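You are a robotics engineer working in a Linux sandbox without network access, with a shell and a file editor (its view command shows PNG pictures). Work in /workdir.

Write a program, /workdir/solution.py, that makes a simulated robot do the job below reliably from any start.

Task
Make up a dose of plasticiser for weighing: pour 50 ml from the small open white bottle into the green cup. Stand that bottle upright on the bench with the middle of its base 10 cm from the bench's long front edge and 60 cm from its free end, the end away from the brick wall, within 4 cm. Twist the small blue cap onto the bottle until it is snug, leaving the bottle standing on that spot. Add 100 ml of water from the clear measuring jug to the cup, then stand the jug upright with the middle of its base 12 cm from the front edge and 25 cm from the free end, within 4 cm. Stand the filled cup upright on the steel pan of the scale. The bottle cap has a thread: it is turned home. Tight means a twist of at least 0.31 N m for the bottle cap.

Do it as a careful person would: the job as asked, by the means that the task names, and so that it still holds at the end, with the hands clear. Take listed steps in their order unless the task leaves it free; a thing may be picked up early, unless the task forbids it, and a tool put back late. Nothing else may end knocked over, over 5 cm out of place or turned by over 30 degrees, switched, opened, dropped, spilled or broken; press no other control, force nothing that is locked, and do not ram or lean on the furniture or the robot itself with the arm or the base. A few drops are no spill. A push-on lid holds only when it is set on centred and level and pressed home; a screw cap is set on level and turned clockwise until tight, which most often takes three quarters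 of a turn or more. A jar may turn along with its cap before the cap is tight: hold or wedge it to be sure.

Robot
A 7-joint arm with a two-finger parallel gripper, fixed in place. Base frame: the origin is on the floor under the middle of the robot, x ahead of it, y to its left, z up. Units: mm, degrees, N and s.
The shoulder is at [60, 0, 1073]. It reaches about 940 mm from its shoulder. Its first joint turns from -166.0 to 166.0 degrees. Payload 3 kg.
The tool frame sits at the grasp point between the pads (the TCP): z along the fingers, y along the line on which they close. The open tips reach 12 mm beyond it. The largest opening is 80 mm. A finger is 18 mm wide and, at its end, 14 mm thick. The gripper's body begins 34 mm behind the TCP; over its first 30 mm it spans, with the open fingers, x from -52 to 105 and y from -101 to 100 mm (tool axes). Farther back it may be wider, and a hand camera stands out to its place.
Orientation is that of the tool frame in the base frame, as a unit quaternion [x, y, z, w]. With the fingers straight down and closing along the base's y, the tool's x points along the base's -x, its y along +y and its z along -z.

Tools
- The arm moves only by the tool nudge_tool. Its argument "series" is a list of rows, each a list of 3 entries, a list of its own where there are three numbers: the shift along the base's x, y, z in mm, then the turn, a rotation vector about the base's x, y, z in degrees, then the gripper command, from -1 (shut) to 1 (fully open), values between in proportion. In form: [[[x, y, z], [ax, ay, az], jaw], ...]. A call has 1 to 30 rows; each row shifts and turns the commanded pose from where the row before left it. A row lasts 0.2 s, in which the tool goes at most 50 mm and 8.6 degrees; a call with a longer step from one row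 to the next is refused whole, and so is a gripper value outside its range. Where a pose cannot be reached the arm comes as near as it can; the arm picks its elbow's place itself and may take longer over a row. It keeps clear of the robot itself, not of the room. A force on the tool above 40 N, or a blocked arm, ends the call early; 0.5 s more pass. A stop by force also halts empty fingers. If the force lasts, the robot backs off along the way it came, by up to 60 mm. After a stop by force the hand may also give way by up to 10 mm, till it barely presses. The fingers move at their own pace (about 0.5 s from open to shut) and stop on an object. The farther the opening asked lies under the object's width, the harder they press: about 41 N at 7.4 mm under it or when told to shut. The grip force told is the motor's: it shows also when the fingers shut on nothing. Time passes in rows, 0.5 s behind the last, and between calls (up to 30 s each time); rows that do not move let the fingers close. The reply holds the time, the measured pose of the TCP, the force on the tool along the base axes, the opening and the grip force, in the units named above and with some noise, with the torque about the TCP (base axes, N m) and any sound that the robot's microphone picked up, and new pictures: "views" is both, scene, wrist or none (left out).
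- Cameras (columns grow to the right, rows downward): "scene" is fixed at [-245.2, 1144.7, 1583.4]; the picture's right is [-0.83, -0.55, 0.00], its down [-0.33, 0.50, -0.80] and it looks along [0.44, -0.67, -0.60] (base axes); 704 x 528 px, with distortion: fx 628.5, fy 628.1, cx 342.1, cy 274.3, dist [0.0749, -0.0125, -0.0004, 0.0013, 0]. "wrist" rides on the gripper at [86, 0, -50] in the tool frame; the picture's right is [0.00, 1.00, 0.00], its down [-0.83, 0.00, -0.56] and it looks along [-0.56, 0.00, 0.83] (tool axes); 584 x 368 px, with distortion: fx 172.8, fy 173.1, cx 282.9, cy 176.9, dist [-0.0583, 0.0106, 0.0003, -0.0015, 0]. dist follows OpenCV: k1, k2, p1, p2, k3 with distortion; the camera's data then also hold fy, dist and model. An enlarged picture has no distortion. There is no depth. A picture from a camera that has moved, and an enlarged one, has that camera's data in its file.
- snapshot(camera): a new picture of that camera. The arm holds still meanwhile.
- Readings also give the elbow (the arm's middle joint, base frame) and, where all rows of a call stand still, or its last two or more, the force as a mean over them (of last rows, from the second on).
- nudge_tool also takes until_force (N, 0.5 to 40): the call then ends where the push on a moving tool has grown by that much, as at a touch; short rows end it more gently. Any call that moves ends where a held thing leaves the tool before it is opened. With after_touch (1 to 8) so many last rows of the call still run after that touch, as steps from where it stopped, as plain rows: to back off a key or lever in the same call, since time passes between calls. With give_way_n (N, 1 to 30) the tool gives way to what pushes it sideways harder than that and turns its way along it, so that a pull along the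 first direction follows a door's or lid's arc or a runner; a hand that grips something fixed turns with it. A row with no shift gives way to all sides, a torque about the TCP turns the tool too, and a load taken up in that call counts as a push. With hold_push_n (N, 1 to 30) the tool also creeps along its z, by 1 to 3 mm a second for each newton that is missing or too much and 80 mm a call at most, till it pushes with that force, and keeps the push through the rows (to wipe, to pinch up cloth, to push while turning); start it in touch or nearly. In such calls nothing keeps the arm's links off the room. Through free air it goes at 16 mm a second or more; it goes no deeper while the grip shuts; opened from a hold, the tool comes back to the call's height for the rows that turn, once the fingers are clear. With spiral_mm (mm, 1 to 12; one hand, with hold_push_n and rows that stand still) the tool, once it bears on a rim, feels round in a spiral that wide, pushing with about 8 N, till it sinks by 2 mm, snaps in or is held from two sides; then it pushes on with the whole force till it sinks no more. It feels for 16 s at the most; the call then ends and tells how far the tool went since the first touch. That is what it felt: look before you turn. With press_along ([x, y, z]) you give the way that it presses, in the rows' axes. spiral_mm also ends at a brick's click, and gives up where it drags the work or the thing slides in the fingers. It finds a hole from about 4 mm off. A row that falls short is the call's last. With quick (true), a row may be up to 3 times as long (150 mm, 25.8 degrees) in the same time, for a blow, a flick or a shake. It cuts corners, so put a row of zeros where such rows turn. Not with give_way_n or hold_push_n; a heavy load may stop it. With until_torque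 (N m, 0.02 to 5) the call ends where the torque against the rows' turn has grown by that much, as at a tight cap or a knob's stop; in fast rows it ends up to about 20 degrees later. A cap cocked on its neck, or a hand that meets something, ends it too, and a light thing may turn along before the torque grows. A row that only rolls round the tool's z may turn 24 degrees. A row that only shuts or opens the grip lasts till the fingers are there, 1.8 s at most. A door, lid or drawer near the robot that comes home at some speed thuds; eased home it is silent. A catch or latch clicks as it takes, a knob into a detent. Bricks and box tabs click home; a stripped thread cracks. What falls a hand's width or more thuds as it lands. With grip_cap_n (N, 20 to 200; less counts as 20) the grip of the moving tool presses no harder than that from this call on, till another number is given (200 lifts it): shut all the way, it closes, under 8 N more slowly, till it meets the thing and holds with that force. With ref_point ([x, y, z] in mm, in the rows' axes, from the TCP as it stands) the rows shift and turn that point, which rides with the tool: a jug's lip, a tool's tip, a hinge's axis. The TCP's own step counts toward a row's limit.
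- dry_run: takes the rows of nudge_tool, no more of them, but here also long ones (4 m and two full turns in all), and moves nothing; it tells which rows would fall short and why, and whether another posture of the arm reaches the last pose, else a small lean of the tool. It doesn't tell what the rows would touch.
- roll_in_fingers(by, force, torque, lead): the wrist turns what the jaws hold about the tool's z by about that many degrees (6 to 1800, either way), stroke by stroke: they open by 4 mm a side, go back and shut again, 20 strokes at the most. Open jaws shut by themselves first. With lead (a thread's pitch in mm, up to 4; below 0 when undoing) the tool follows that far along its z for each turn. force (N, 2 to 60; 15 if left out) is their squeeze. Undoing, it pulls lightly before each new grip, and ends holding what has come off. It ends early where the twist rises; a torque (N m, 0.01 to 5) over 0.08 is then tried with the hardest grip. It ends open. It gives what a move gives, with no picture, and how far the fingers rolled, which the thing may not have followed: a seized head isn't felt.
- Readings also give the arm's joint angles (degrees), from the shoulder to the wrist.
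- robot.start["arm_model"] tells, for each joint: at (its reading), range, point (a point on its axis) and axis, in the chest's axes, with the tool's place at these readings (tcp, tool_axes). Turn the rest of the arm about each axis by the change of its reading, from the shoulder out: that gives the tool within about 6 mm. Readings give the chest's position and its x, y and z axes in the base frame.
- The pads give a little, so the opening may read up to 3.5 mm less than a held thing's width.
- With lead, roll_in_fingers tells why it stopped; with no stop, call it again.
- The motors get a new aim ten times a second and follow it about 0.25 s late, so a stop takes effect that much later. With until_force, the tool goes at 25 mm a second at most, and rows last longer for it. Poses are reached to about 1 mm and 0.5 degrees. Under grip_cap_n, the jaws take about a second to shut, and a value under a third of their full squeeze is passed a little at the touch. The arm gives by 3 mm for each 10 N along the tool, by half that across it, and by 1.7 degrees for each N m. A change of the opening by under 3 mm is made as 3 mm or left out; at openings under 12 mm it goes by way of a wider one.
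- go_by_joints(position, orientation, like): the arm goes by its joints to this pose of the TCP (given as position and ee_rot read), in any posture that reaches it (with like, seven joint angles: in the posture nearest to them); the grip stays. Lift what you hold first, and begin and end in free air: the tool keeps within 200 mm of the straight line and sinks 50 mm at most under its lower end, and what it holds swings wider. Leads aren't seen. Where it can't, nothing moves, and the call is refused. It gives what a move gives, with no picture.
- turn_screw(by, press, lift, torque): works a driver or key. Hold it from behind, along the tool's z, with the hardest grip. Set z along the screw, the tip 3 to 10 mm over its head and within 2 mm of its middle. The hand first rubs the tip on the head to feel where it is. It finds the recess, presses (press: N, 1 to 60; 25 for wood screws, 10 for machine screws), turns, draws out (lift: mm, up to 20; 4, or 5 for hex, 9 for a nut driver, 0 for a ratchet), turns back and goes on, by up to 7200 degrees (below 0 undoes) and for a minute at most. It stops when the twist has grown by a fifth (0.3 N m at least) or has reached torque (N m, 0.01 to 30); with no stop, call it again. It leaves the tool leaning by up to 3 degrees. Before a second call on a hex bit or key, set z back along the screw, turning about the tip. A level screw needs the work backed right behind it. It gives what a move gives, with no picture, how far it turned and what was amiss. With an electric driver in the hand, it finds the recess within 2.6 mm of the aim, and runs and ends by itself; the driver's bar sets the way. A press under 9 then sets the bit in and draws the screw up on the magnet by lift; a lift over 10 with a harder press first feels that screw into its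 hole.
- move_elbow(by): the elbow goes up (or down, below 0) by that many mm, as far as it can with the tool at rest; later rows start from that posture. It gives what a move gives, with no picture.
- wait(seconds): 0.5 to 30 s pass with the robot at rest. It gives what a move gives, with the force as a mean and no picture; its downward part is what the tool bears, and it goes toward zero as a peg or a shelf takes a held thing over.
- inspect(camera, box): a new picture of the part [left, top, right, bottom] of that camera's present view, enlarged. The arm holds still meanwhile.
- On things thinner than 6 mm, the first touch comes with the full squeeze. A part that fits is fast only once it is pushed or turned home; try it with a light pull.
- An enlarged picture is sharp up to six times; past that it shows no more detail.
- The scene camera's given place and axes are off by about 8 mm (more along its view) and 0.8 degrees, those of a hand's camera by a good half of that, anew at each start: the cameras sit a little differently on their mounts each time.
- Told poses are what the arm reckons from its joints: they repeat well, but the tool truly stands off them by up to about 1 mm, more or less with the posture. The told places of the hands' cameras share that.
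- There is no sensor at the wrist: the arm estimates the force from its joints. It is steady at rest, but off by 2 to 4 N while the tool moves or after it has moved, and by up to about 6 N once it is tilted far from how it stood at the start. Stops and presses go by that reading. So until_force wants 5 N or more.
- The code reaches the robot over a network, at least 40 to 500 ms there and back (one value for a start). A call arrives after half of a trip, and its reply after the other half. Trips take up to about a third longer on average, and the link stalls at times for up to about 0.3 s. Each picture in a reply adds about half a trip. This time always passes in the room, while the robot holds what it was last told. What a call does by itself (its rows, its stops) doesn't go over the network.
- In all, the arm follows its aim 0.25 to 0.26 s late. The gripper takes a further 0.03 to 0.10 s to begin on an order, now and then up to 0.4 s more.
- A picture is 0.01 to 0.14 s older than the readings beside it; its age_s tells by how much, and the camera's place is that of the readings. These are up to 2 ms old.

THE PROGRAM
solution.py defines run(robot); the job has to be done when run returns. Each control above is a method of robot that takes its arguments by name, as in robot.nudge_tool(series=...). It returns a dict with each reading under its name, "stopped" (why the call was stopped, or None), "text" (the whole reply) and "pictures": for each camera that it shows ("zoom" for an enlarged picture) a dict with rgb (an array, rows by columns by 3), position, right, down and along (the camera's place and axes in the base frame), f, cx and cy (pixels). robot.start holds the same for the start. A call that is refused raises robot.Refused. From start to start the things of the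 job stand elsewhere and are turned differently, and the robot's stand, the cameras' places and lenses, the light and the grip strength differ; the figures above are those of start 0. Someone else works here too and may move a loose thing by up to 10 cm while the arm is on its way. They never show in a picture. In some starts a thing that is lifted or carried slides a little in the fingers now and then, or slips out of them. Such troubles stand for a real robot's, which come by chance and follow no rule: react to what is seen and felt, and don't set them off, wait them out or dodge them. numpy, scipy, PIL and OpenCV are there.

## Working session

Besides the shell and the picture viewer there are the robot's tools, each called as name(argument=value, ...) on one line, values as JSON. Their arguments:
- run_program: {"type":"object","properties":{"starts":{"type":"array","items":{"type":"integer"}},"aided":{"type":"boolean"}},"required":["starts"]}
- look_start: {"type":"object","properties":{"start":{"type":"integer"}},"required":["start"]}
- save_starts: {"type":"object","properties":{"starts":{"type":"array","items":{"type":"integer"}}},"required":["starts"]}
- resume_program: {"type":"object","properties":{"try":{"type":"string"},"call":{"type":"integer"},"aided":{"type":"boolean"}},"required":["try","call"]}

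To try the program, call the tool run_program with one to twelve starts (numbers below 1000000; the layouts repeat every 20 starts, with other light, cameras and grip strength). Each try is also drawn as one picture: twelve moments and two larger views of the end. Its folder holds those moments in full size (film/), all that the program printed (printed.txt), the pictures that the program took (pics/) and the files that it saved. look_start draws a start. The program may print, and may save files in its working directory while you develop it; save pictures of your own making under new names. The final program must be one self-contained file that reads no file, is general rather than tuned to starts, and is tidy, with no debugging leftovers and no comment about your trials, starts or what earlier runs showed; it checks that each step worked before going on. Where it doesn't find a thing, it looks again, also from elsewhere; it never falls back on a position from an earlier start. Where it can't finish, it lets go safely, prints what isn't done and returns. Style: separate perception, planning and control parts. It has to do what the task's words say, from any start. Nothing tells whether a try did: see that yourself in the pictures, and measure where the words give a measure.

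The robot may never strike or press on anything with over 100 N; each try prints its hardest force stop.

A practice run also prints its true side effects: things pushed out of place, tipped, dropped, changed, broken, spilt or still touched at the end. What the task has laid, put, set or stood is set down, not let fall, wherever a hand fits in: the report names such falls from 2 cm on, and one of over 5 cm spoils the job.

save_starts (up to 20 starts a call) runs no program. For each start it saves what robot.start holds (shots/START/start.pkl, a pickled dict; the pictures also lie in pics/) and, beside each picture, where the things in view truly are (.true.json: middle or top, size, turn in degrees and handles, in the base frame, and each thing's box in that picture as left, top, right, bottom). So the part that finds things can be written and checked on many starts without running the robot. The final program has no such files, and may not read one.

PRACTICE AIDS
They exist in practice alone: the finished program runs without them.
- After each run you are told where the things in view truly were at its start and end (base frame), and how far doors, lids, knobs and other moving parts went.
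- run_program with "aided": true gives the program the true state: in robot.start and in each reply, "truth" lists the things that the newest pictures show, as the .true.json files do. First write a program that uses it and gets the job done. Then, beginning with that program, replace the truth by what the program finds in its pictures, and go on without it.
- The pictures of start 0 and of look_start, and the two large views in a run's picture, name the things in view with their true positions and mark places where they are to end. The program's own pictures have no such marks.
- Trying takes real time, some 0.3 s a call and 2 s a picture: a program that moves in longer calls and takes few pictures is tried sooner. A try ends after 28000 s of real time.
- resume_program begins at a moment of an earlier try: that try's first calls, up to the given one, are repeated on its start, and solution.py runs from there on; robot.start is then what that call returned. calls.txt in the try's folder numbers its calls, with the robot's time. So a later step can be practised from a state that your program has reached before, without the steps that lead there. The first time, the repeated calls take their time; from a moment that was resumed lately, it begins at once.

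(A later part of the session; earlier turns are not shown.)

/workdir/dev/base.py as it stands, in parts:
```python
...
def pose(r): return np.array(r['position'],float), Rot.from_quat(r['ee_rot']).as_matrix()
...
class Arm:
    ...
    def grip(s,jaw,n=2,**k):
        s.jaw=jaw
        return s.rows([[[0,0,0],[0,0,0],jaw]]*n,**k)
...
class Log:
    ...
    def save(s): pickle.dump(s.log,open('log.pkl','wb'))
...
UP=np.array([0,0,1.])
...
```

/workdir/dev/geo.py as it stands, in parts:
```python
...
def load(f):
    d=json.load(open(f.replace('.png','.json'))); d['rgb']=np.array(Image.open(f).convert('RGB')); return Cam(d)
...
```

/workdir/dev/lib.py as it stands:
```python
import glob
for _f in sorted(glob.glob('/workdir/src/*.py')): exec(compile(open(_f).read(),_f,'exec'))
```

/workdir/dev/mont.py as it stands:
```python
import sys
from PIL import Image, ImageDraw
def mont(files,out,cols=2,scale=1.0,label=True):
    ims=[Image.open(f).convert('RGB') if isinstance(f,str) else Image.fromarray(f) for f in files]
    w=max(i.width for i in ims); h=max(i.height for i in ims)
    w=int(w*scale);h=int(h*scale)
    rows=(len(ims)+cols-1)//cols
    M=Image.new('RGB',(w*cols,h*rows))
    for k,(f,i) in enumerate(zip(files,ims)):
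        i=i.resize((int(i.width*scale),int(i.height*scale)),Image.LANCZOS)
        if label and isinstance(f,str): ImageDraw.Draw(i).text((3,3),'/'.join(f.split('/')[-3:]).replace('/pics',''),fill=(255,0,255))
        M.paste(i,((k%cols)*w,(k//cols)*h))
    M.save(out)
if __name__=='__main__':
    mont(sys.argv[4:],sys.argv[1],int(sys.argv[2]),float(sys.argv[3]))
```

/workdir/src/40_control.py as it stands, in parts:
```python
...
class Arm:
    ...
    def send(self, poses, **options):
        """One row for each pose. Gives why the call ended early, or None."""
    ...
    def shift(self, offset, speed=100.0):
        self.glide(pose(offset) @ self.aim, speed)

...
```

```bash
cd /workdir; head -c 5000 runs/008_start0/printed.txt | cut -c1-330; echo ======; head -c 9000 runs/008_start5/printed.txt | cut -c1-330
```

```text
0.45072016425030315 [   3.7   57.7   46.6   78.3  -43.7   62.6 -138.1]
way 1
swung [   5.3   46.    53.6   62.8  -35.4   86.4 -143.9] [6.1, 45.0, 51.5, 63.1, -33.9, 85.7, -144.5] 6.7
[650. 430. 850.]
cap gripped {'t': 11.7, 'position': [649.1, 430.4, 864.0], 'force': [-0.4, 1.1, 1.9], 'wrist_torque': [0.02, -0.11, -0.05], 'finger_gap': 36.9, 'gripper_force': 41.5, 'joint angles': [4.6, 56.7, 44.9, 78.6, -41.6, 61.7, -138.9]} None
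touch {'t': 19.4, 'position': [562.0, 461.4, 1028.5], 'force': [-1.5, 2.0, 2.9], 'wrist_torque': [-0.22, -0.15, 0.21], 'finger_gap': 36.9, 'gripper_force': 40.7, 'joint angles': [0.4, 38.0, 55.3, 87.9, -32.1, 71.1, -134.4]} stopped in row 10: the force on the tool changed by as much as was asked; the commanded pose now lies on t
t: 19.4
position: [562.0, 461.4, 1028.5]
ee_rot: [0.991, 0.13, -0.001, -0.002]
force: [-1.5, 2.0, 2.9]
wrist_torque: [-0.22, -0.15, 0.21]
finger_gap: 36.9
gripper_force: 40.7
joint angles: [0.4, 38.0, 55.3, 87.9, -32.1, 71.1, -134.4]
elbow: [291.1, 69.0, 1293.0]
joints allow a turn about the tool's z of: [270.0, -80.0]
chest position: [0.1, 0.1, 1072.7]
chest axes: [[1.0, 0.0, 0.0], [0.0, 1.0, 0.0], [0.0, 0.0, 1.0]]
stopped in row 10: the force on the tool changed by as much as was asked; the commanded pose now lies on the row's line, as far along as the tool got
spiral {'t': 36.6, 'position': [564.0, 465.6, 1028.5], 'force': [-1.4, 1.3, 6.3], 'wrist_torque': [-0.35, -0.06, 0.09], 'finger_gap': 36.9, 'gripper_force': 40.8, 'joint angles': [1.8, 38.5, 54.2, 86.6, -32.0, 71.4, -134.5]} None
t: 36.6
position: [564.0, 465.6, 1028.5]
ee_rot: [0.992, 0.13, 0.0, -0.002]
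force: [-1.4, 1.3, 6.3]
mean force: [-0.96, 0.63, 8.75]
wrist_torque: [-0.35, -0.06, 0.09]
finger_gap: 36.9
gripper_force: 40.8
joint angles: [1.8, 38.5, 54.2, 86.6, -32.0, 71.4, -134.5]
elbow: [292.0, 73.9, 1289.9]
joints allow a turn about the tool's z of: [270.0, -80.0]
the tool went since the first touch: [2.1, 4.3, 0.0]
chest position: [-0.0, -0.0, 1072.7]
chest axes: [[1.0, 0.0, 0.0001], [0.0, 1.0, 0.0001], [-0.0001, -0.0001, 1.0]]
[([565.0, 466.0, 1023.0], 0, 0.0)] [([561.0, 461.0, 932.0], 0, -5.0)]
twist {'t': 39.2, 'position': [566.4, 465.1, 1028.4], 'force': [3.8, -1.5, 24.6], 'wrist_torque': [-0.4, 0.06, 0.16], 'finger_gap': 36.9, 'gripper_force': 41.0, 'joint angles': [6.3, 35.1, 47.0, 87.1, -27.1, 69.1, -97.3]} None
[([567.0, 465.0, 1023.0], 0, -40.0)] [([558.0, 461.0, 933.0], 0, -10.0)] None
twist {'t': 41.5, 'position': [566.0, 465.4, 1028.1], 'force': [0.8, -4.7, 25.0], 'wrist_torque': [-0.4, 0.4, 0.03], 'finger_gap': 36.9, 'gripper_force': 41.1, 'joint angles': [11.3, 32.7, 40.0, 87.0, -22.0, 68.2, -60.2]} None
[([566.0, 465.0, 1023.0], 1, -80.0)] [([551.0, 467.0, 933.0], 0, -25.0)] None
twist {'t': 43.7, 'position': [564.4, 465.7, 1028.1], 'force': [-2.8, -2.9, 24.4], 'wrist_torque': [-0.33, 0.37, 0.09], 'finger_gap': 36.9, 'gripper_force': 40.7, 'joint angles': [16.2, 30.4, 33.2, 87.6, -17.2, 66.9, -22.8]} None
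[([564.0, 465.0, 1022.0], 1, -120.0)] [([548.0, 478.0, 933.0], 0, -40.0)] None
twist {'t': 45.9, 'position': [562.6, 468.6, 1028.0], 'force': [-6.1, 1.2, 24.1], 'wrist_torque': [-0.02, 0.44, 0.15], 'finger_gap': 36.9, 'gripper_force': 41.1, 'joint angles': [21.5, 28.8, 26.5, 88.1, -13.2, 65.7, 15.4]} None
[([562.0, 468.0, 1022.0], 2, -160.0)] [([553.0, 492.0, 933.0], 0, -60.0)] None
twist {'t': 48.1, 'position': [563.1, 469.9, 1028.0], 'force': [-3.7, 5.6, 25.2], 'wrist_torque': [0.24, -0.06, 0.04], 'finger_gap': 36.9, 'gripper_force': 41.0, 'joint angles': [26.5, 27.4, 20.0, 88.9, -9.5, 64.0, 53.3]} None
[([562.0, 470.0, 1022.0], 2, 160.0)] [([569.0, 497.0, 933.0], 1, -86.0)] None
twist {'t': 50.3, 'position': [564.2, 470.4, 1028.6], 'force': [-4.5, 4.9, 25.1], 'wrist_torque': [0.26, -0.39, 0.1], 'finger_gap': 36.9, 'gripper_force': 40.8, 'joint angles': [32.0, 27.0, 13.5, 88.4, -6.5, 64.2, 91.5]} None
[([564.0, 471.0, 1023.0], 2, 120.0)] [([586.0, 494.0, 934.0], 2, -111.0)] None
regrip {'t': 58.1, 'position': [563.7, 466.3, 1013.2], 'force': [-1.1, 0.5, 1.1], 'wrist_torque': [-0.1, -0.14, 0.1], 'finger_gap': 0.0, 'gripper_force': 32.0, 'joint angles': [2.1, 39.7, 53.9, 87.2, -33.2, 70.6, -157.7]} None
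twist {'t': 60.3, 'position': [562.5, 470.0, 978.9], 'force': [-4.4, 0.4, 18.1], 'wrist_torque': [1.0, -0.26, 0.35], 'finger_gap': 0.0, 'gripper_force': 31.8, 'joint angles': [5.6, 37.7, 46.6, 91.7, -29.0, 61.6, -119.9]} None
[([533.0, 425.0, 858.0], 180, 173.0)] [([564.0, 552.0, 933.0], 1, -36.0)] None
twist {'t': 62.5, 'position': [566.7, 469.2, 981.0], 'force': [0.1, 0.2, 28.0], 'wrist_torque': [1.54, -0.9, 0.08], 'finger_gap': 0.0, 'gripper_force': 31.5, 'joint angles': [10.0, 33.9, 39.5, 93.8, -23.9, 56.7, -82.2]} None
[([533.0, 425.0, 858.0], 180, 173.0)] [([603.0, 548.0, 938.0], 17, -71.0)] None
twist {'t': 64.8, 'position': [563.8, 466.4, 957.2], 'force': [-1.7, 2.2, 1.8], 'wrist_torque': [-0.14, -0.07, -0.12], 'finger_gap'
======
0.07251023527855523 [   3.7   57.7   46.6   78.3  -43.7   62.6 -153.1]
way 1
swung [   5.3   46.    53.6   62.8  -35.4   86.4 -158.9] [6.1, 45.0, 51.5, 63.1, -33.9, 85.7, -159.7] 6.9
[650. 416. 850.]
cap gripped {'t': 12.9, 'position': [650.2, 415.8, 864.1], 'force': [-0.3, 0.8, 2.1], 'wrist_torque': [0.05, -0.09, -0.02], 'finger_gap': 36.8, 'gripper_force': 28.2, 'joint angles': [2.6, 55.5, 45.2, 81.0, -41.6, 61.1, -154.4]} None
touch {'t': 21.6, 'position': [547.8, 440.8, 1028.9], 'force': [-0.6, 0.8, 2.2], 'wrist_torque': [0.03, 0.04, 0.05], 'finger_gap': 36.8, 'gripper_force': 27.5, 'joint angles': [-4.6, 34.1, 57.8, 94.6, -30.4, 68.8, -149.8]} stopped in row 11: the force on the tool changed by as much as was asked; the commanded pose now lies on th
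t: 21.6
position: [547.8, 440.8, 1028.9]
ee_rot: [0.966, 0.259, -0.002, 0.0]
force: [-0.6, 0.8, 2.2]
wrist_torque: [0.03, 0.04, 0.05]
finger_gap: 36.8
gripper_force: 27.5
joint angles: [-4.6, 34.1, 57.8, 94.6, -30.4, 68.8, -149.8]
elbow: [277.9, 51.9, 1310.1]
joints allow a turn about the tool's z of: [280.0, -70.0]
chest position: [-0.1, 0.0, 1073.0]
chest axes: [[1.0, 0.0, 0.0], [0.0, 1.0, 0.0], [0.0, 0.0, 1.0]]
stopped in row 11: the force on the tool changed by as much as was asked; the commanded pose now lies on the row's line, as far along as the tool got
spiral {'t': 24.7, 'position': [547.2, 439.7, 1019.0], 'force': [-0.5, 0.0, 1.0], 'wrist_torque': [0.09, 0.01, -0.01], 'finger_gap': 36.5, 'gripper_force': 28.1, 'joint angles': [-4.9, 33.9, 57.4, 96.5, -31.2, 66.5, -149.0]} stopped in row 3: it sank and bears again, or is held from two sides; the commanded pose is now the measu
t: 24.7
position: [547.2, 439.7, 1019.0]
ee_rot: [0.966, 0.257, 0.005, 0.0]
force: [-0.5, 0.0, 1.0]
mean force: [-1.4, 0.06, 8.35]
wrist_torque: [0.09, 0.01, -0.01]
finger_gap: 36.5
gripper_force: 28.1
joint angles: [-4.9, 33.9, 57.4, 96.5, -31.2, 66.5, -149.0]
elbow: [278.1, 51.0, 1311.0]
joints allow a turn about the tool's z of: [280.0, -70.0]
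the tool went since the first touch: [-0.5, -1.1, -9.8]
chest position: [-0.1, 0.0, 1073.0]
chest axes: [[1.0, 0.0, 0.0], [0.0, 1.0, 0.0], [0.0, 0.0, 1.0]]
stopped in row 3: it sank and bears again, or is held from two sides; the commanded pose is now the measured one
[([547.0, 440.0, 1013.0], 0, 2.0)] [([547.0, 440.0, 933.0], 0, 10.0)]
twist {'t': 27.1, 'position': [547.8, 441.1, 1018.3], 'force': [-4.6, -2.7, 23.6], 'wrist_torque': [0.08, 0.01, 0.0], 'finger_gap': 36.5, 'gripper_force': 28.0, 'joint angles': [0.8, 30.5, 49.8, 96.3, -26.3, 64.9, -111.8]} None
[([548.0, 441.0, 1013.0], 0, -38.0)] [([548.0, 441.0, 933.0], 0, 8.0)] None
twist {'t': 29.8, 'position': [547.5, 440.6, 1018.0], 'force': [-3.7, -2.4, 24.3], 'wrist_torque': [-0.15, 0.17, -0.07], 'finger_gap': 36.5, 'gripper_force': 28.0, 'joint angles': [6.2, 27.9, 42.8, 96.4, -21.5, 63.9, -74.6]} None
[([548.0, 441.0, 1012.0], 0, -78.0)] [([548.0, 441.0, 932.0], 0, 8.0)] None
twist {'t': 32.2, 'position': [548.0, 441.1, 1017.5], 'force': [-5.1, -1.3, 25.8], 'wrist_torque': [-0.06, 0.15, 0.01], 'finger_gap': 36.5, 'gripper_force': 28.0, 'joint angles': [11.7, 26.1, 35.9, 96.2, -17.3, 63.4, -37.3]} None
[([548.0, 441.0, 1012.0], 0, -118.0)] [([548.0, 441.0, 933.0], 0, 8.0)] None
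twist {'t': 34.7, 'position': [548.1, 441.0, 1016.8], 'force': [-3.2, 0.5, 23.5], 'wrist_torque': [-0.02, -0.05, -0.03], 'finger_gap': 36.5, 'gripper_force': 27.4, 'joint angles': [16.9, 24.5, 29.3, 96.6, -13.4, 62.4, 0.3]} None
[([548.0, 441.0, 1011.0], 0, -158.0)] [([548.0, 441.0, 932.0], 0, 8.0)] None
twist {'t': 37.2, 'position': [547.9, 440.9, 1016.1], 'force': [-3.0, -2.0, 24.0], 'wrist_torque': [-0.17, 0.0, 0.08], 'finger_gap': 36.5, 'gripper_force': 28.0, 'joint angles': [22.0, 23.3, 23.1, 97.1, -10.0, 61.4, 38.3]} None
[([548.0, 441.0, 1011.0], 0, 162.0)] [([548.0, 441.0, 932.0], 0, 8.0)] None
twist {'t': 39.6, 'position': [548.0, 440.9, 1015.6], 'force': [-4.0, -1.8, 23.7], 'wrist_torque': [-0.29, -0.1, 0.01], 'finger_gap': 36.5, 'gripper_force': 27.8, 'joint angles': [27.3, 22.5, 17.0, 97.3, -7.2, 60.9, 76.7]} None
[([548.0, 441.0, 1010.0], 0, 122.0)] [([548.0, 441.0, 932.0], 0, 7.0)] None
regrip {'t': 48.5, 'position': [547.7, 439.9, 1002.2], 'force': [-0.5, 1.7, 4.5], 'wrist_torque': [-0.03, -0.09, 0.12], 'finger_gap': 37.4, 'gripper_force': 28.3, 'joint angles': [-4.9, 35.6, 57.3, 97.1, -32.8, 65.3, -172.2]} None
twist {'t': 50.8, 'position': [549.1, 441.3, 1002.3], 'force': [0.2, -0.9, 25.1], 'wrist_torque': [-0.02, -0.11, 0.18], 'finger_gap': 37.4, 'gripper_force': 28.1, 'joint angles': [0.2, 31.8, 50.1, 97.6, -27.9, 62.6, -135.3]} None
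[([552.0, 442.0, 1010.0], 0, 83.0)] [([552.0, 442.0, 932.0], 0, -32.0)] None
twist {'t': 53.3, 'position': [549.6, 440.6, 1002.2], 'force': [1.0, -1.6, 24.8], 'wrist_torque': [-0.12, -0.08, 0.35], 'finger_gap': 37.4, 'gripper_force': 27.7, 'joint angles': [6.0, 29.1, 42.8, 97.3, -23.3, 62.1, -97.9]} None
[([552.0, 440.0, 1010.0], 0, 43.0)] [([552.0, 440.0, 932.0], 0, -72.0)] None
twist {'t': 55.7, 'position': [549.5, 440.2, 1002.2], 'force': [1.5, -0.3, 24.1], 'wrist_torque': [-0.33, 0.09, 0.21], 'finger_gap': 37.4, 'gripper_force': 28.3, 'joint angles': [11.4, 27.2, 36.0, 97.2, -18.6, 61.6, -60.6]} None
[([550.0, 438.0, 1010.0], 0, 3.0)] [([551.0, 438.0, 933.0], 0, -112.0)] None
twist {'t': 58.1, 'position': [549.4, 440.7, 1002.2], 'force': [-0.6, -1.0, 22.9], 'wrist_torque': [0.07, 0.09, 0.3], 'finger_gap': 37.4, 'gripper_force': 28.1, 'joint angles': [16.7, 25.8, 29.5, 97.1, -14.4, 61.2, -23.4]} None
[([549.0, 439.0, 1010.0], 0, -37.0)] [([549.0, 439.0, 932.0], 0, -152.0)] None
twist {'t': 60.5, 'position': [549.2, 441.0, 1002.3], 'force': [-0.1, -1.2, 24.5], 'wrist_torque': [0.03, 0.21, 0.08], 'finger_gap': 37.4, 'gripper_force': 27.9, 'joint angles': [22.0, 24.5, 23.2, 97.5, -10.9, 60.3, 14.7]} None
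[([547.0, 440.0, 1010.0], 0, -77.0)] [([547.0, 440.0, 932.0], 0, 168.0)] None
twist {'t': 63.0, 'position': [550.1, 440.1, 1002.4], 'force': [0.3, -1.3, 24.0], 'wrist_torque': [-0.28, 0.0, 0.12], 'finger_gap': 37.4, 'gripper_force': 28.1, 'joint angles': [27.2, 23.6, 16.9, 97.8, -7.7, 59.6, 52.6]} None
[([548.0, 441.0, 1010.0], 0, -117.0)] [([548.0, 441.0, 932.0], 0, 128.0)] None
t: 64.3
position: [550.1, 440.1, 1002.4]
ee_rot: [0.052, 0.999, 0.002, 0.001]
force: [-0.2, -1.6, 24.4]
mean force: [-0.18, -1.65, 24.43]
wrist_torque: [-0.33, 0.03, 0.04]
finger_gap: 37.4
gripper_force: 27.9
joint angles: [27.2, 23.6, 16.9, 97.8, -7.7, 59.6, 52.7]
elbow: [226.0, 111.8, 1331.1]
chest position: [-0.4, -0.2, 1072.9]
chest axes: [[1.0, 0.0, 0.0004], [0.0, 1.0, 0.0004], [-0.0004, -0.0004, 1.0]]
jug merit 0.9605163737169541
way 1
swung [ 82.2 -23.7  -9.3 140.2  -0.5  61.   34.9] [80.1, -23.8, -7.3, 140.4, 0.0, 60.8, 34.4] 71.7
jug gripped {'t': 77.3, 'position': [182.3, 408.7, 982.9], 'force': [0.5, 1.5, 0.4], 'wrist_torque': [-0.07, -0.01, 0.17], 'finger_gap': 4.5, 'gripper_force': 27.8, 'joint angles': [79.3, -14.4, -7.1, 149.3, 2.7, 43.1, 31.4]} None
[145.6 453.4 965.   84.    0. ] [([146.0, 438.0, 1038.0], 0, -97.0)]
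0.9605225712022765 84.0 -1
[([268.0, 304.0, 978.0], 34, -97.0)]
ready {'t': 85.8, 'position': [309.8, 311.5, 1042.7], 'force': [-2.0, 0.7, -1.4], 'wrist_torque': [0.24, -0.25, 0.24], 'finger_gap': 4.5, 'gripper_force': 27.7, 'joint angles': [70.2, -5.8, -13.1, 127.4, -11.7, 88.0, 23.0]} None
38.0 [-2.53, -2.53] [([268.0, 303.0, 979.0], 38, -97.0)] 90.3
42.0 [-3.03, -3.01] [([268.0, 303.0, 981.0], 42, -97.0)] 94.7
46.0 [-2.4, -2.37, -2.38, -2.37, -2.34] [([269.0, 304.0, 983.0], 46, -97.0)] 103.4
50.0 [-2.39, -2.44, -2.45, -2.46, -2.45] [([269.0, 305.0, 986.0], 50, -98.0)] 111.9
gauge {'t': 120.0, 'position': [231.7, 455.6, 1103.3], 'force': [-0.1, -0.5, -1.9], 'wrist_torque': [0.34, -0.07, 0.05], 'finger_gap': 4.5, 'gripper_force': 28.2, 'joint angles': [73.6, 8.7, -2.7, 100.4, -3.6, 102.3, 33.2]} None
52.0 [-2.29, -2.3, -2.32, -2.31, -2.33] [([269.0, 305.0, 988.0], 52, -98.0)] 133.3
54.0 [-2.28, -2.29, -2.27, -2.27, -2.28] [([269.0, 306.0, 989.0], 54, -98.0)] 141.2
56.0 [-3.57, -3.58, -3.56, -3.56, -3.58] [([269.0, 307.0, 992.0], 56, -98.0)] 149.1
gauge {'t': 157.6, 'position': [232.4, 455.9, 1103.0], 'force': [-0.9, -0.6, -3.1], 'wrist_torque': [0.33, -0.21, 0.16], 'finger_gap': 4.5, 'gripper_force': 27.9, 'joint angles': [75.1, 8.8, -4.3, 100.3, -3.4, 102.2, 32.9]} None
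place [0.9] [114.]
down {'t': 166.8, 'position': [105.9, 409.7, 982.8], 'force': [-1.1, 0.6, -1.2], 'wrist_torque': [-0.2, -0.32, -0.1], 'finger_gap': 4.5, 'gripper_force': 28.1, 'joint angles': [87.1, -16.2, -4.8, 150.7, 4.1, 45.1, 10.7]} stopped in row 9: the force on the tool changed by as much as was asked; the commanded pose now lies on the r
[ 50. 430. 850.] [([59.0, 417.0, 922.0], 0, -67.0)]
```

View /workdir/runs/008_start0/film.png

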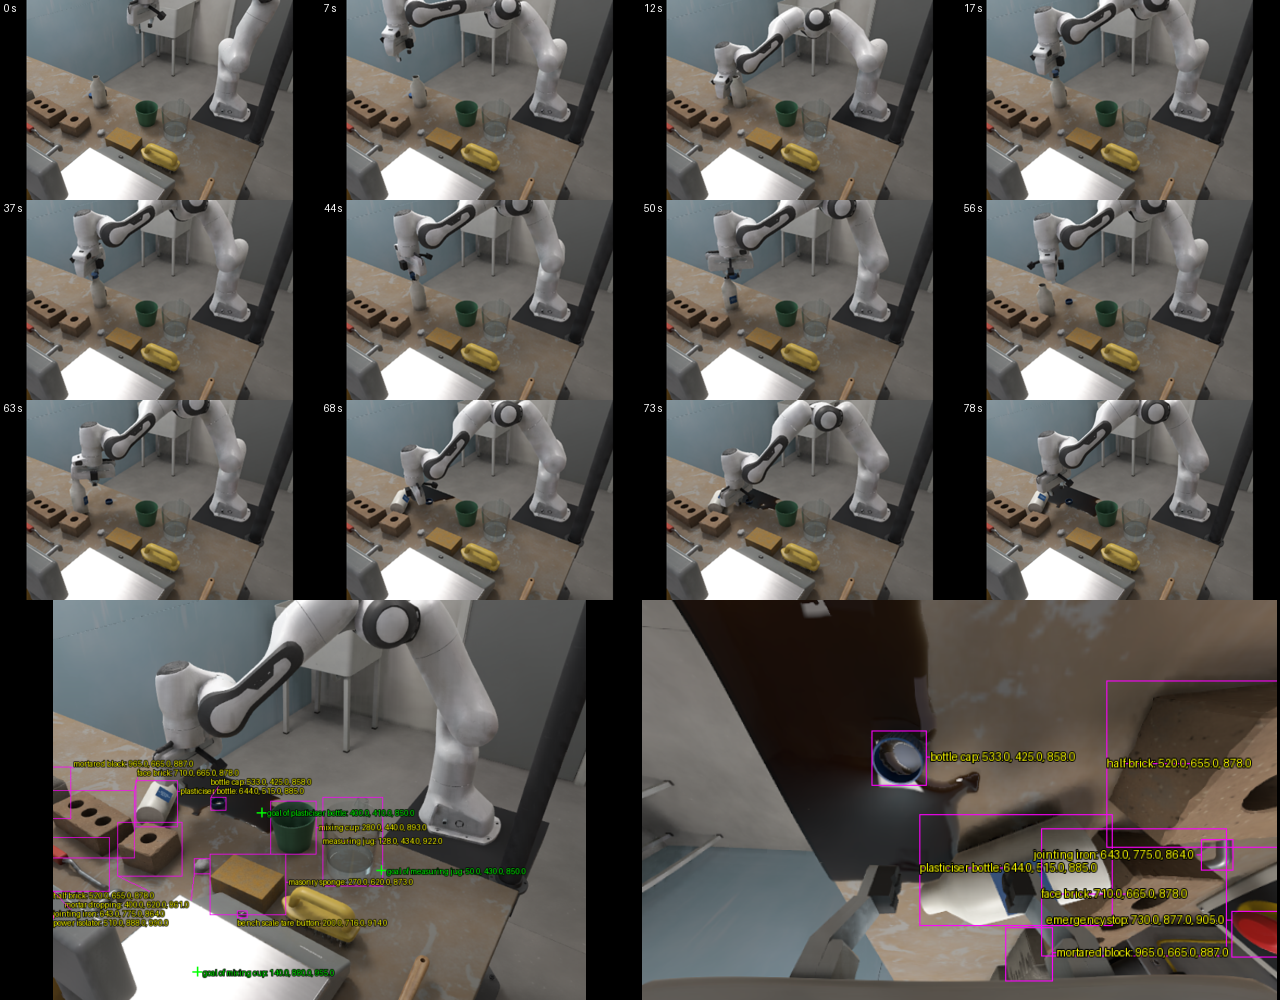

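```bash
cd /workdir; cat > dev/showlog.py <<'E'
import pickle,sys,numpy as np
L=pickle.load(open(sys.argv[1]+'/log.pkl','rb')); a=int(sys.argv[2]) if len(sys.argv)>2 else 0; b=int(sys.argv[3]) if len(sys.argv)>3 else len(L)
for i,(n,k,r) in enumerate(L):
    if a<=i<b:
        s=k.get('series'); kk={x:y for x,y in k.items() if x not in('series','position','orientation','like')}
        print(i,n,(len(s),np.sum([x[0] for x in s],0).round(1).tolist(),np.sum([x[1] for x in s],0).round(0).tolist()) if s else '',kk,r.get('t'),r.get('position'),r.get('force'),r.get('wrist_torque'),r.get('finger_gap'),(r.get('stopped') or '')[:40])
E
python3 dev/showlog.py runs/008_start5 7 32; ls runs/008_start5/pics | grep png | tr '\n' ' '
```

```text
7 nudge_tool (2, [0.0, 0.0, 0.0], [0.0, 0.0, 0.0]) {'views': 'wrist'} 12.9 [650.2, 415.8, 864.1] [-0.3, 0.8, 2.1] [0.05, -0.09, -0.02] 36.8 
8 nudge_tool (13, [0.0, 0.0, 215.0], [0.0, 0.0, 0.0]) {} 16.4 [649.9, 415.4, 1078.6] [-0.5, 0.1, 0.1] [0.24, -0.04, -0.19] 36.8 
9 nudge_tool (6, [-101.5, 25.0, -38.0], [0.0, 0.0, 0.0]) {} 18.3 [547.9, 440.9, 1040.6] [-0.3, -0.4, 1.2] [0.25, 0.03, -0.06] 36.8 
10 snapshot  {'camera': 'wrist'} None None None None None 
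11 nudge_tool (15, [0.0, 0.0, -22.0], [0.0, 0.0, 0.0]) {'until_force': 6.0} 21.6 [547.8, 440.8, 1028.9] [-0.6, 0.8, 2.2] [0.03, 0.04, 0.05] 36.8 stopped in row 11: the force on the tool
12 nudge_tool (3, [0.0, 0.0, 0.0], [0.0, 0.0, 0.0]) {'hold_push_n': 12, 'spiral_mm': 5, 'views': 'wrist'} 24.7 [547.2, 439.7, 1019.0] [-0.5, 0.0, 1.0] [0.09, 0.01, -0.01] 36.5 stopped in row 3: it sank and bears agai
13 nudge_tool (8, [0.0, 0.0, 0.0], [0.0, 0.0, -40.0]) {'views': 'wrist', 'hold_push_n': 25, 'until_torque': 0.4} 27.1 [547.8, 441.1, 1018.3] [-4.6, -2.7, 23.6] [0.08, 0.01, 0.0] 36.5 
14 nudge_tool (8, [0.0, 0.0, 0.0], [0.0, 0.0, -40.0]) {'views': 'wrist', 'hold_push_n': 25, 'until_torque': 0.4} 29.8 [547.5, 440.6, 1018.0] [-3.7, -2.4, 24.3] [-0.15, 0.17, -0.07] 36.5 
15 nudge_tool (8, [0.0, 0.0, 0.0], [0.0, 0.0, -40.0]) {'views': 'wrist', 'hold_push_n': 25, 'until_torque': 0.4} 32.2 [548.0, 441.1, 1017.5] [-5.1, -1.3, 25.8] [-0.06, 0.15, 0.01] 36.5 
16 nudge_tool (8, [0.0, 0.0, 0.0], [0.0, 0.0, -40.0]) {'views': 'wrist', 'hold_push_n': 25, 'until_torque': 0.4} 34.7 [548.1, 441.0, 1016.8] [-3.2, 0.5, 23.5] [-0.02, -0.05, -0.03] 36.5 
17 nudge_tool (8, [0.0, 0.0, 0.0], [0.0, 0.0, -40.0]) {'views': 'wrist', 'hold_push_n': 25, 'until_torque': 0.4} 37.2 [547.9, 440.9, 1016.1] [-3.0, -2.0, 24.0] [-0.17, 0.0, 0.08] 36.5 
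18 nudge_tool (8, [0.0, 0.0, 0.0], [0.0, 0.0, -40.0]) {'views': 'wrist', 'hold_push_n': 25, 'until_torque': 0.4} 39.6 [548.0, 440.9, 1015.6] [-4.0, -1.8, 23.7] [-0.29, -0.1, 0.01] 36.5 
19 nudge_tool (2, [0.0, 0.0, 0.0], [0.0, 0.0, 0.0]) {} 42.1 [548.9, 441.7, 1015.9] [-1.3, 0.1, 0.7] [0.0, -0.12, -0.11] 52.5 
20 nudge_tool (1, [0.0, 0.0, 3.0], [0.0, 0.0, 0.0]) {} 43.0 [547.4, 440.1, 1004.5] [-1.1, -0.4, 0.3] [0.15, -0.06, -0.04] 52.5 
21 nudge_tool (12, [0.0, 0.0, 0.0], [0.0, 0.0, 264.0]) {'views': 'wrist'} 46.2 [547.6, 439.8, 1004.9] [-0.3, 1.5, 1.8] [0.02, 0.0, -0.09] 52.5 
22 nudge_tool (1, [0.0, 0.0, -3.0], [0.0, 0.0, 0.0]) {} 47.2 [547.9, 439.6, 1002.0] [-0.6, 1.6, 2.2] [0.02, -0.2, 0.09] 52.5 
23 nudge_tool (2, [0.0, 0.0, 0.0], [0.0, 0.0, 0.0]) {} 48.5 [547.7, 439.9, 1002.2] [-0.5, 1.7, 4.5] [-0.03, -0.09, 0.12] 37.4 
24 nudge_tool (8, [0.0, 0.0, 0.0], [0.0, 0.0, -40.0]) {'views': 'wrist', 'hold_push_n': 25, 'until_torque': 0.4} 50.8 [549.1, 441.3, 1002.3] [0.2, -0.9, 25.1] [-0.02, -0.11, 0.18] 37.4 
25 nudge_tool (8, [0.0, 0.0, 0.0], [0.0, 0.0, -40.0]) {'views': 'wrist', 'hold_push_n': 25, 'until_torque': 0.4} 53.3 [549.6, 440.6, 1002.2] [1.0, -1.6, 24.8] [-0.12, -0.08, 0.35] 37.4 
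26 nudge_tool (8, [0.0, 0.0, 0.0], [0.0, 0.0, -40.0]) {'views': 'wrist', 'hold_push_n': 25, 'until_torque': 0.4} 55.7 [549.5, 440.2, 1002.2] [1.5, -0.3, 24.1] [-0.33, 0.09, 0.21] 37.4 
27 nudge_tool (8, [0.0, 0.0, 0.0], [0.0, 0.0, -40.0]) {'views': 'wrist', 'hold_push_n': 25, 'until_torque': 0.4} 58.1 [549.4, 440.7, 1002.2] [-0.6, -1.0, 22.9] [0.07, 0.09, 0.3] 37.4 
28 nudge_tool (8, [0.0, 0.0, 0.0], [0.0, 0.0, -40.0]) {'views': 'wrist', 'hold_push_n': 25, 'until_torque': 0.4} 60.5 [549.2, 441.0, 1002.3] [-0.1, -1.2, 24.5] [0.03, 0.21, 0.08] 37.4 
29 nudge_tool (8, [0.0, 0.0, 0.0], [0.0, 0.0, -40.0]) {'views': 'wrist', 'hold_push_n': 25, 'until_torque': 0.4} 63.0 [550.1, 440.1, 1002.4] [0.3, -1.3, 24.0] [-0.28, 0.0, 0.12] 37.4 
30 wait  {'seconds': 0.5} 64.3 [550.1, 440.1, 1002.4] [-0.2, -1.6, 24.4] [-0.33, 0.03, 0.04] 37.4 
31 nudge_tool (2, [0.0, 0.0, 0.0], [0.0, 0.0, 0.0]) {} 66.1 [551.0, 440.8, 1002.3] [-1.1, 0.3, 1.0] [0.01, -0.04, -0.06] 56.3 
000_scene.png 000_wrist.png 005_wrist.png 008_wrist.png 013_wrist.png 015_wrist.png 017_wrist.png 018_wrist.png 020_wrist.png 021_wrist.png 022_wrist.png 024_wrist.png 028_wrist.png 032_wrist.png 033_wrist.png 034_wrist.png 036_wrist.png 037_wrist.png 038_wrist.png 044_wrist.png 046_wrist.png 049_wrist.png 052_wrist.png 055_wrist.png 059_wrist.png 064_wrist.png 069_wrist.png 074_scene.png 078_wrist.png 083_scene.png 085_wrist.png 088_wrist.png 095_wrist.png 099_scene.png 103_wrist.png 108_scene.png 112_wrist.png 117_scene.png 119_wrist.png 122_wrist.png 129_wrist.png 
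```

```bash
cd /workdir; cat > solution.py <<'E'
import sys
sys.path.insert(0,'/workdir/dev')
from world import *
from base import Log, brief
np.set_printoptions(precision=2,suppress=True)
def run(robot):
    robot=Log(robot)
    try: go(robot)
    finally: robot.save()
def T(r,n): return [(t['centre'],t['yaw']) for t in r.get('truth',[]) if t['name']==n]
def go(robot):
    a=Arm(robot)
    def say(x):
        r=a.reading; print(x,r['position'],r['force'],r['wrist_torque'],r['finger_gap'],r['joint angles'][6],T(r,'bottle cap'),T(r,'plasticiser bottle'),r['stopped'],[l for l in r['text'].split('\n') if 'sound' in l])
    def twist(n,step,drop=0.,**k):
        p=a.aim[:3,3]
        return a.send(np.stack([pose(p-drop*m/n*UP)@pose(turn=[0,0,-step*m])@pose(-p)@a.aim for m in range(1,n+1)]),**k)
    def push(F):
        for i in range(6):
            d=np.clip((F-a.reading['force'][2])*0.3,-4,4)
            if abs(d)<0.4: break
            a.send(np.stack([pose(-d*UP)@a.aim]*2)); say(f'push {a.aim[2,3]:.1f}')
    push(15)
    twist(12,15,2.,views='wrist'); say('run')
    push(33)
    for i in range(8):
        twist(4,3,views='wrist'); say(f'tw'); 
        if a.reading['joint angles'][6]>108: break
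    z=a.reading['position'][2]
    a.shift((z-a.aim[2,3])*UP); say('relax'); a.grip(52.); twist(10,-20); twist(4,5); say('free'); 
    for i in range(4): twist(4,3); say('free')
    a.grip(0.); say('regrip')
    for F in (15,25,34):
        push(F)
        for i in range(5): twist(4,3,views='wrist'); say(f'tw {F}')
    z=a.reading['position'][2]
    a.shift((z-a.aim[2,3])*UP); say('relax'); a.grip(52.); a.shift(50*UP)
E
```

```text
(no output)
```

resume_program(try="runs/008_start5", call=11, aided=true)

```text
start 5: the program ran to its end; ended at 106 s after 59 calls; force stops 1, the hardest at 40 N; side effects: none; picture: runs/009_start5/film.png
truly, at the start (base frame, mm): plasticiser bottle middle [547.0, 440.0, 932.0], turned 10.0 degrees; mixing cup middle [280.0, 426.0, 893.0], turned 0.0 degrees; front of the bench top [700.0, 440.0, 850.0], turned 0.0 degrees; measuring jug middle [144.0, 438.0, 922.0], turned -96.0 degrees; bench scale pan top [140.0, 866.0, 955.0], turned 0.0 degrees
truly, at the end (base frame, mm): plasticiser bottle middle [552.0, 440.0, 932.0], turned -172.0 degrees; mixing cup middle [280.0, 426.0, 893.0], turned 0.0 degrees; front of the bench top [700.0, 440.0, 850.0], turned 0.0 degrees; measuring jug middle [144.0, 438.0, 922.0], turned -96.0 degrees; bench scale pan top [140.0, 866.0, 955.0], turned 0.0 degrees; bottle cap middle [552.0, 440.0, 1010.0], turned -79.0 degrees; half brick middle [520.0, 641.0, 878.0], turned 8.0 degrees; mortar dropping middle [400.0, 606.0, 861.0], turned 100.0 degrees; face brick middle [710.0, 651.0, 878.0], turned -4.0 degrees; masonry sponge middle [270.0, 606.0, 873.0]; jointing iron middle [643.0, 761.0, 864.0], turned 178.0 degrees
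truly, parts that move: bench scale tare button slides from 0 (shut) to 2 (open) mm: -0 at the start, -0 to -0 on the way, -0 at the end; belt direction switch turns from -40 (shut) to 40 (open) degrees: 40 at the start, 40 to 40 on the way, 40 at the end; power isolator turns from -90 (shut) to 0 (open) degrees: 0 at the start, 0 to 0 on the way, 0 at the end
.0], 27.0)] [([549.0, 442.0, 932.0], -69.0)] None []
push 1000.0 [549.4, 442.5, 1014.5] [-0.6, 0.2, 25.2] [-0.05, 0.03, -0.04] 36.8 42.5 [([549.0, 442.0, 1010.0], 27.0)] [([549.0, 442.0, 932.0], -69.0)] None []
tw 25 [549.9, 442.6, 1012.8] [0.7, 1.6, 23.0] [-0.01, 0.13, 0.14] 36.5 54.0 [([549.0, 443.0, 1010.0], 19.0)] [([549.0, 443.0, 932.0], -77.0)] None []
tw 25 [550.1, 442.0, 1013.0] [1.7, 2.5, 22.7] [-0.2, 0.03, 0.06] 36.5 65.2 [([550.0, 442.0, 1010.0], 7.0)] [([550.0, 442.0, 933.0], -89.0)] None []
tw 25 [549.9, 441.8, 1012.9] [0.0, -0.5, 22.8] [-0.2, 0.03, 0.12] 36.5 76.7 [([550.0, 442.0, 1010.0], -5.0)] [([550.0, 442.0, 932.0], -101.0)] None []
tw 25 [549.9, 441.3, 1012.9] [0.3, -0.4, 21.1] [-0.15, 0.06, 0.14] 36.5 88.3 [([550.0, 442.0, 1010.0], -17.0)] [([550.0, 442.0, 932.0], -113.0)] None []
tw 25 [549.8, 441.5, 1012.9] [0.5, 0.8, 22.0] [-0.1, 0.22, 0.26] 36.5 99.7 [([550.0, 442.0, 1010.0], -29.0)] [([550.0, 442.0, 932.0], -125.0)] None []
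push 996.4 [549.8, 441.6, 1012.8] [0.1, -1.4, 28.6] [-0.11, 0.25, 0.17] 36.5 99.9 [([550.0, 442.0, 1010.0], -29.0)] [([550.0, 442.0, 932.0], -125.0)] None []
push 994.7 [549.9, 441.6, 1012.8] [-1.2, -0.5, 30.3] [-0.12, 0.23, 0.13] 36.5 99.9 [([550.0, 442.0, 1010.0], -29.0)] [([550.0, 442.0, 932.0], -125.0)] None []
push 993.6 [549.9, 441.7, 1012.8] [-1.9, -1.3, 33.5] [-0.09, 0.26, 0.11] 36.5 100.0 [([550.0, 442.0, 1010.0], -29.0)] [([550.0, 442.0, 932.0], -125.0)] None []
tw 34 [550.0, 442.7, 1012.4] [0.7, 0.1, 30.4] [0.0, 0.16, 0.32] 36.5 111.1 [([550.0, 443.0, 1010.0], -40.0)] [([550.0, 443.0, 932.0], -136.0)] None []
tw 34 [550.2, 442.9, 1012.4] [0.5, -0.6, 29.7] [-0.11, 0.09, 0.4] 36.5 118.4 [([550.0, 443.0, 1010.0], -52.0)] [([550.0, 443.0, 932.0], -147.0)] None []
tw 34 [551.3, 441.9, 1012.2] [2.1, 0.4, 33.0] [-0.13, -0.17, 0.28] 36.5 118.5 [([551.0, 442.0, 1010.0], -64.0)] [([551.0, 442.0, 932.0], -159.0)] None []
tw 34 [551.6, 440.5, 1012.3] [3.0, -1.0, 35.4] [0.0, -0.12, 0.34] 36.5 118.4 [([552.0, 441.0, 1010.0], -76.0)] [([552.0, 441.0, 932.0], -169.0)] None []
tw 34 [551.4, 441.9, 1012.2] [-0.7, 1.6, 0.3] [0.09, 0.02, 0.02] 36.8 118.8 [([551.0, 442.0, 1011.0], -79.0)] [([551.0, 441.0, 933.0], -172.0)] stopped in row 2: the force on the tool passed its limit at 40 N (the readings are from after the stop); the commanded pose is now the measured one []
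relax [551.8, 440.8, 1012.1] [-1.0, 0.7, 2.1] [0.08, 0.04, -0.02] 36.5 118.7 [([552.0, 441.0, 1010.0], -79.0)] [([552.0, 441.0, 933.0], -172.0)] None []
```

```bash
cd /workdir; sed -n 8,14p runs/008_start5/calls.txt; ls runs; P=runs/008_start5/pics; python3 dev/mont.py /tmp/m.png 3 1 $P/005_wrist.png $P/008_wrist.png $P/013_wrist.png $P/017_wrist.png $P/044_wrist.png $P/049_wrist.png $P/052_wrist.png $P/055_wrist.png $P/059_wrist.png $P/112_wrist.png $P/122_wrist.png $P/129_wrist.png
```

```text
8 16.4 s nudge_tool
9 18.3 s nudge_tool
10 18.5 s snapshot
11 21.6 s nudge_tool
12 24.7 s nudge_tool
13 27.1 s nudge_tool
14 29.8 s nudge_tool
002_start0
003_start0
004_start0
005_start0
006_start0
007_start0
008_start0
008_start5
009_start5
```

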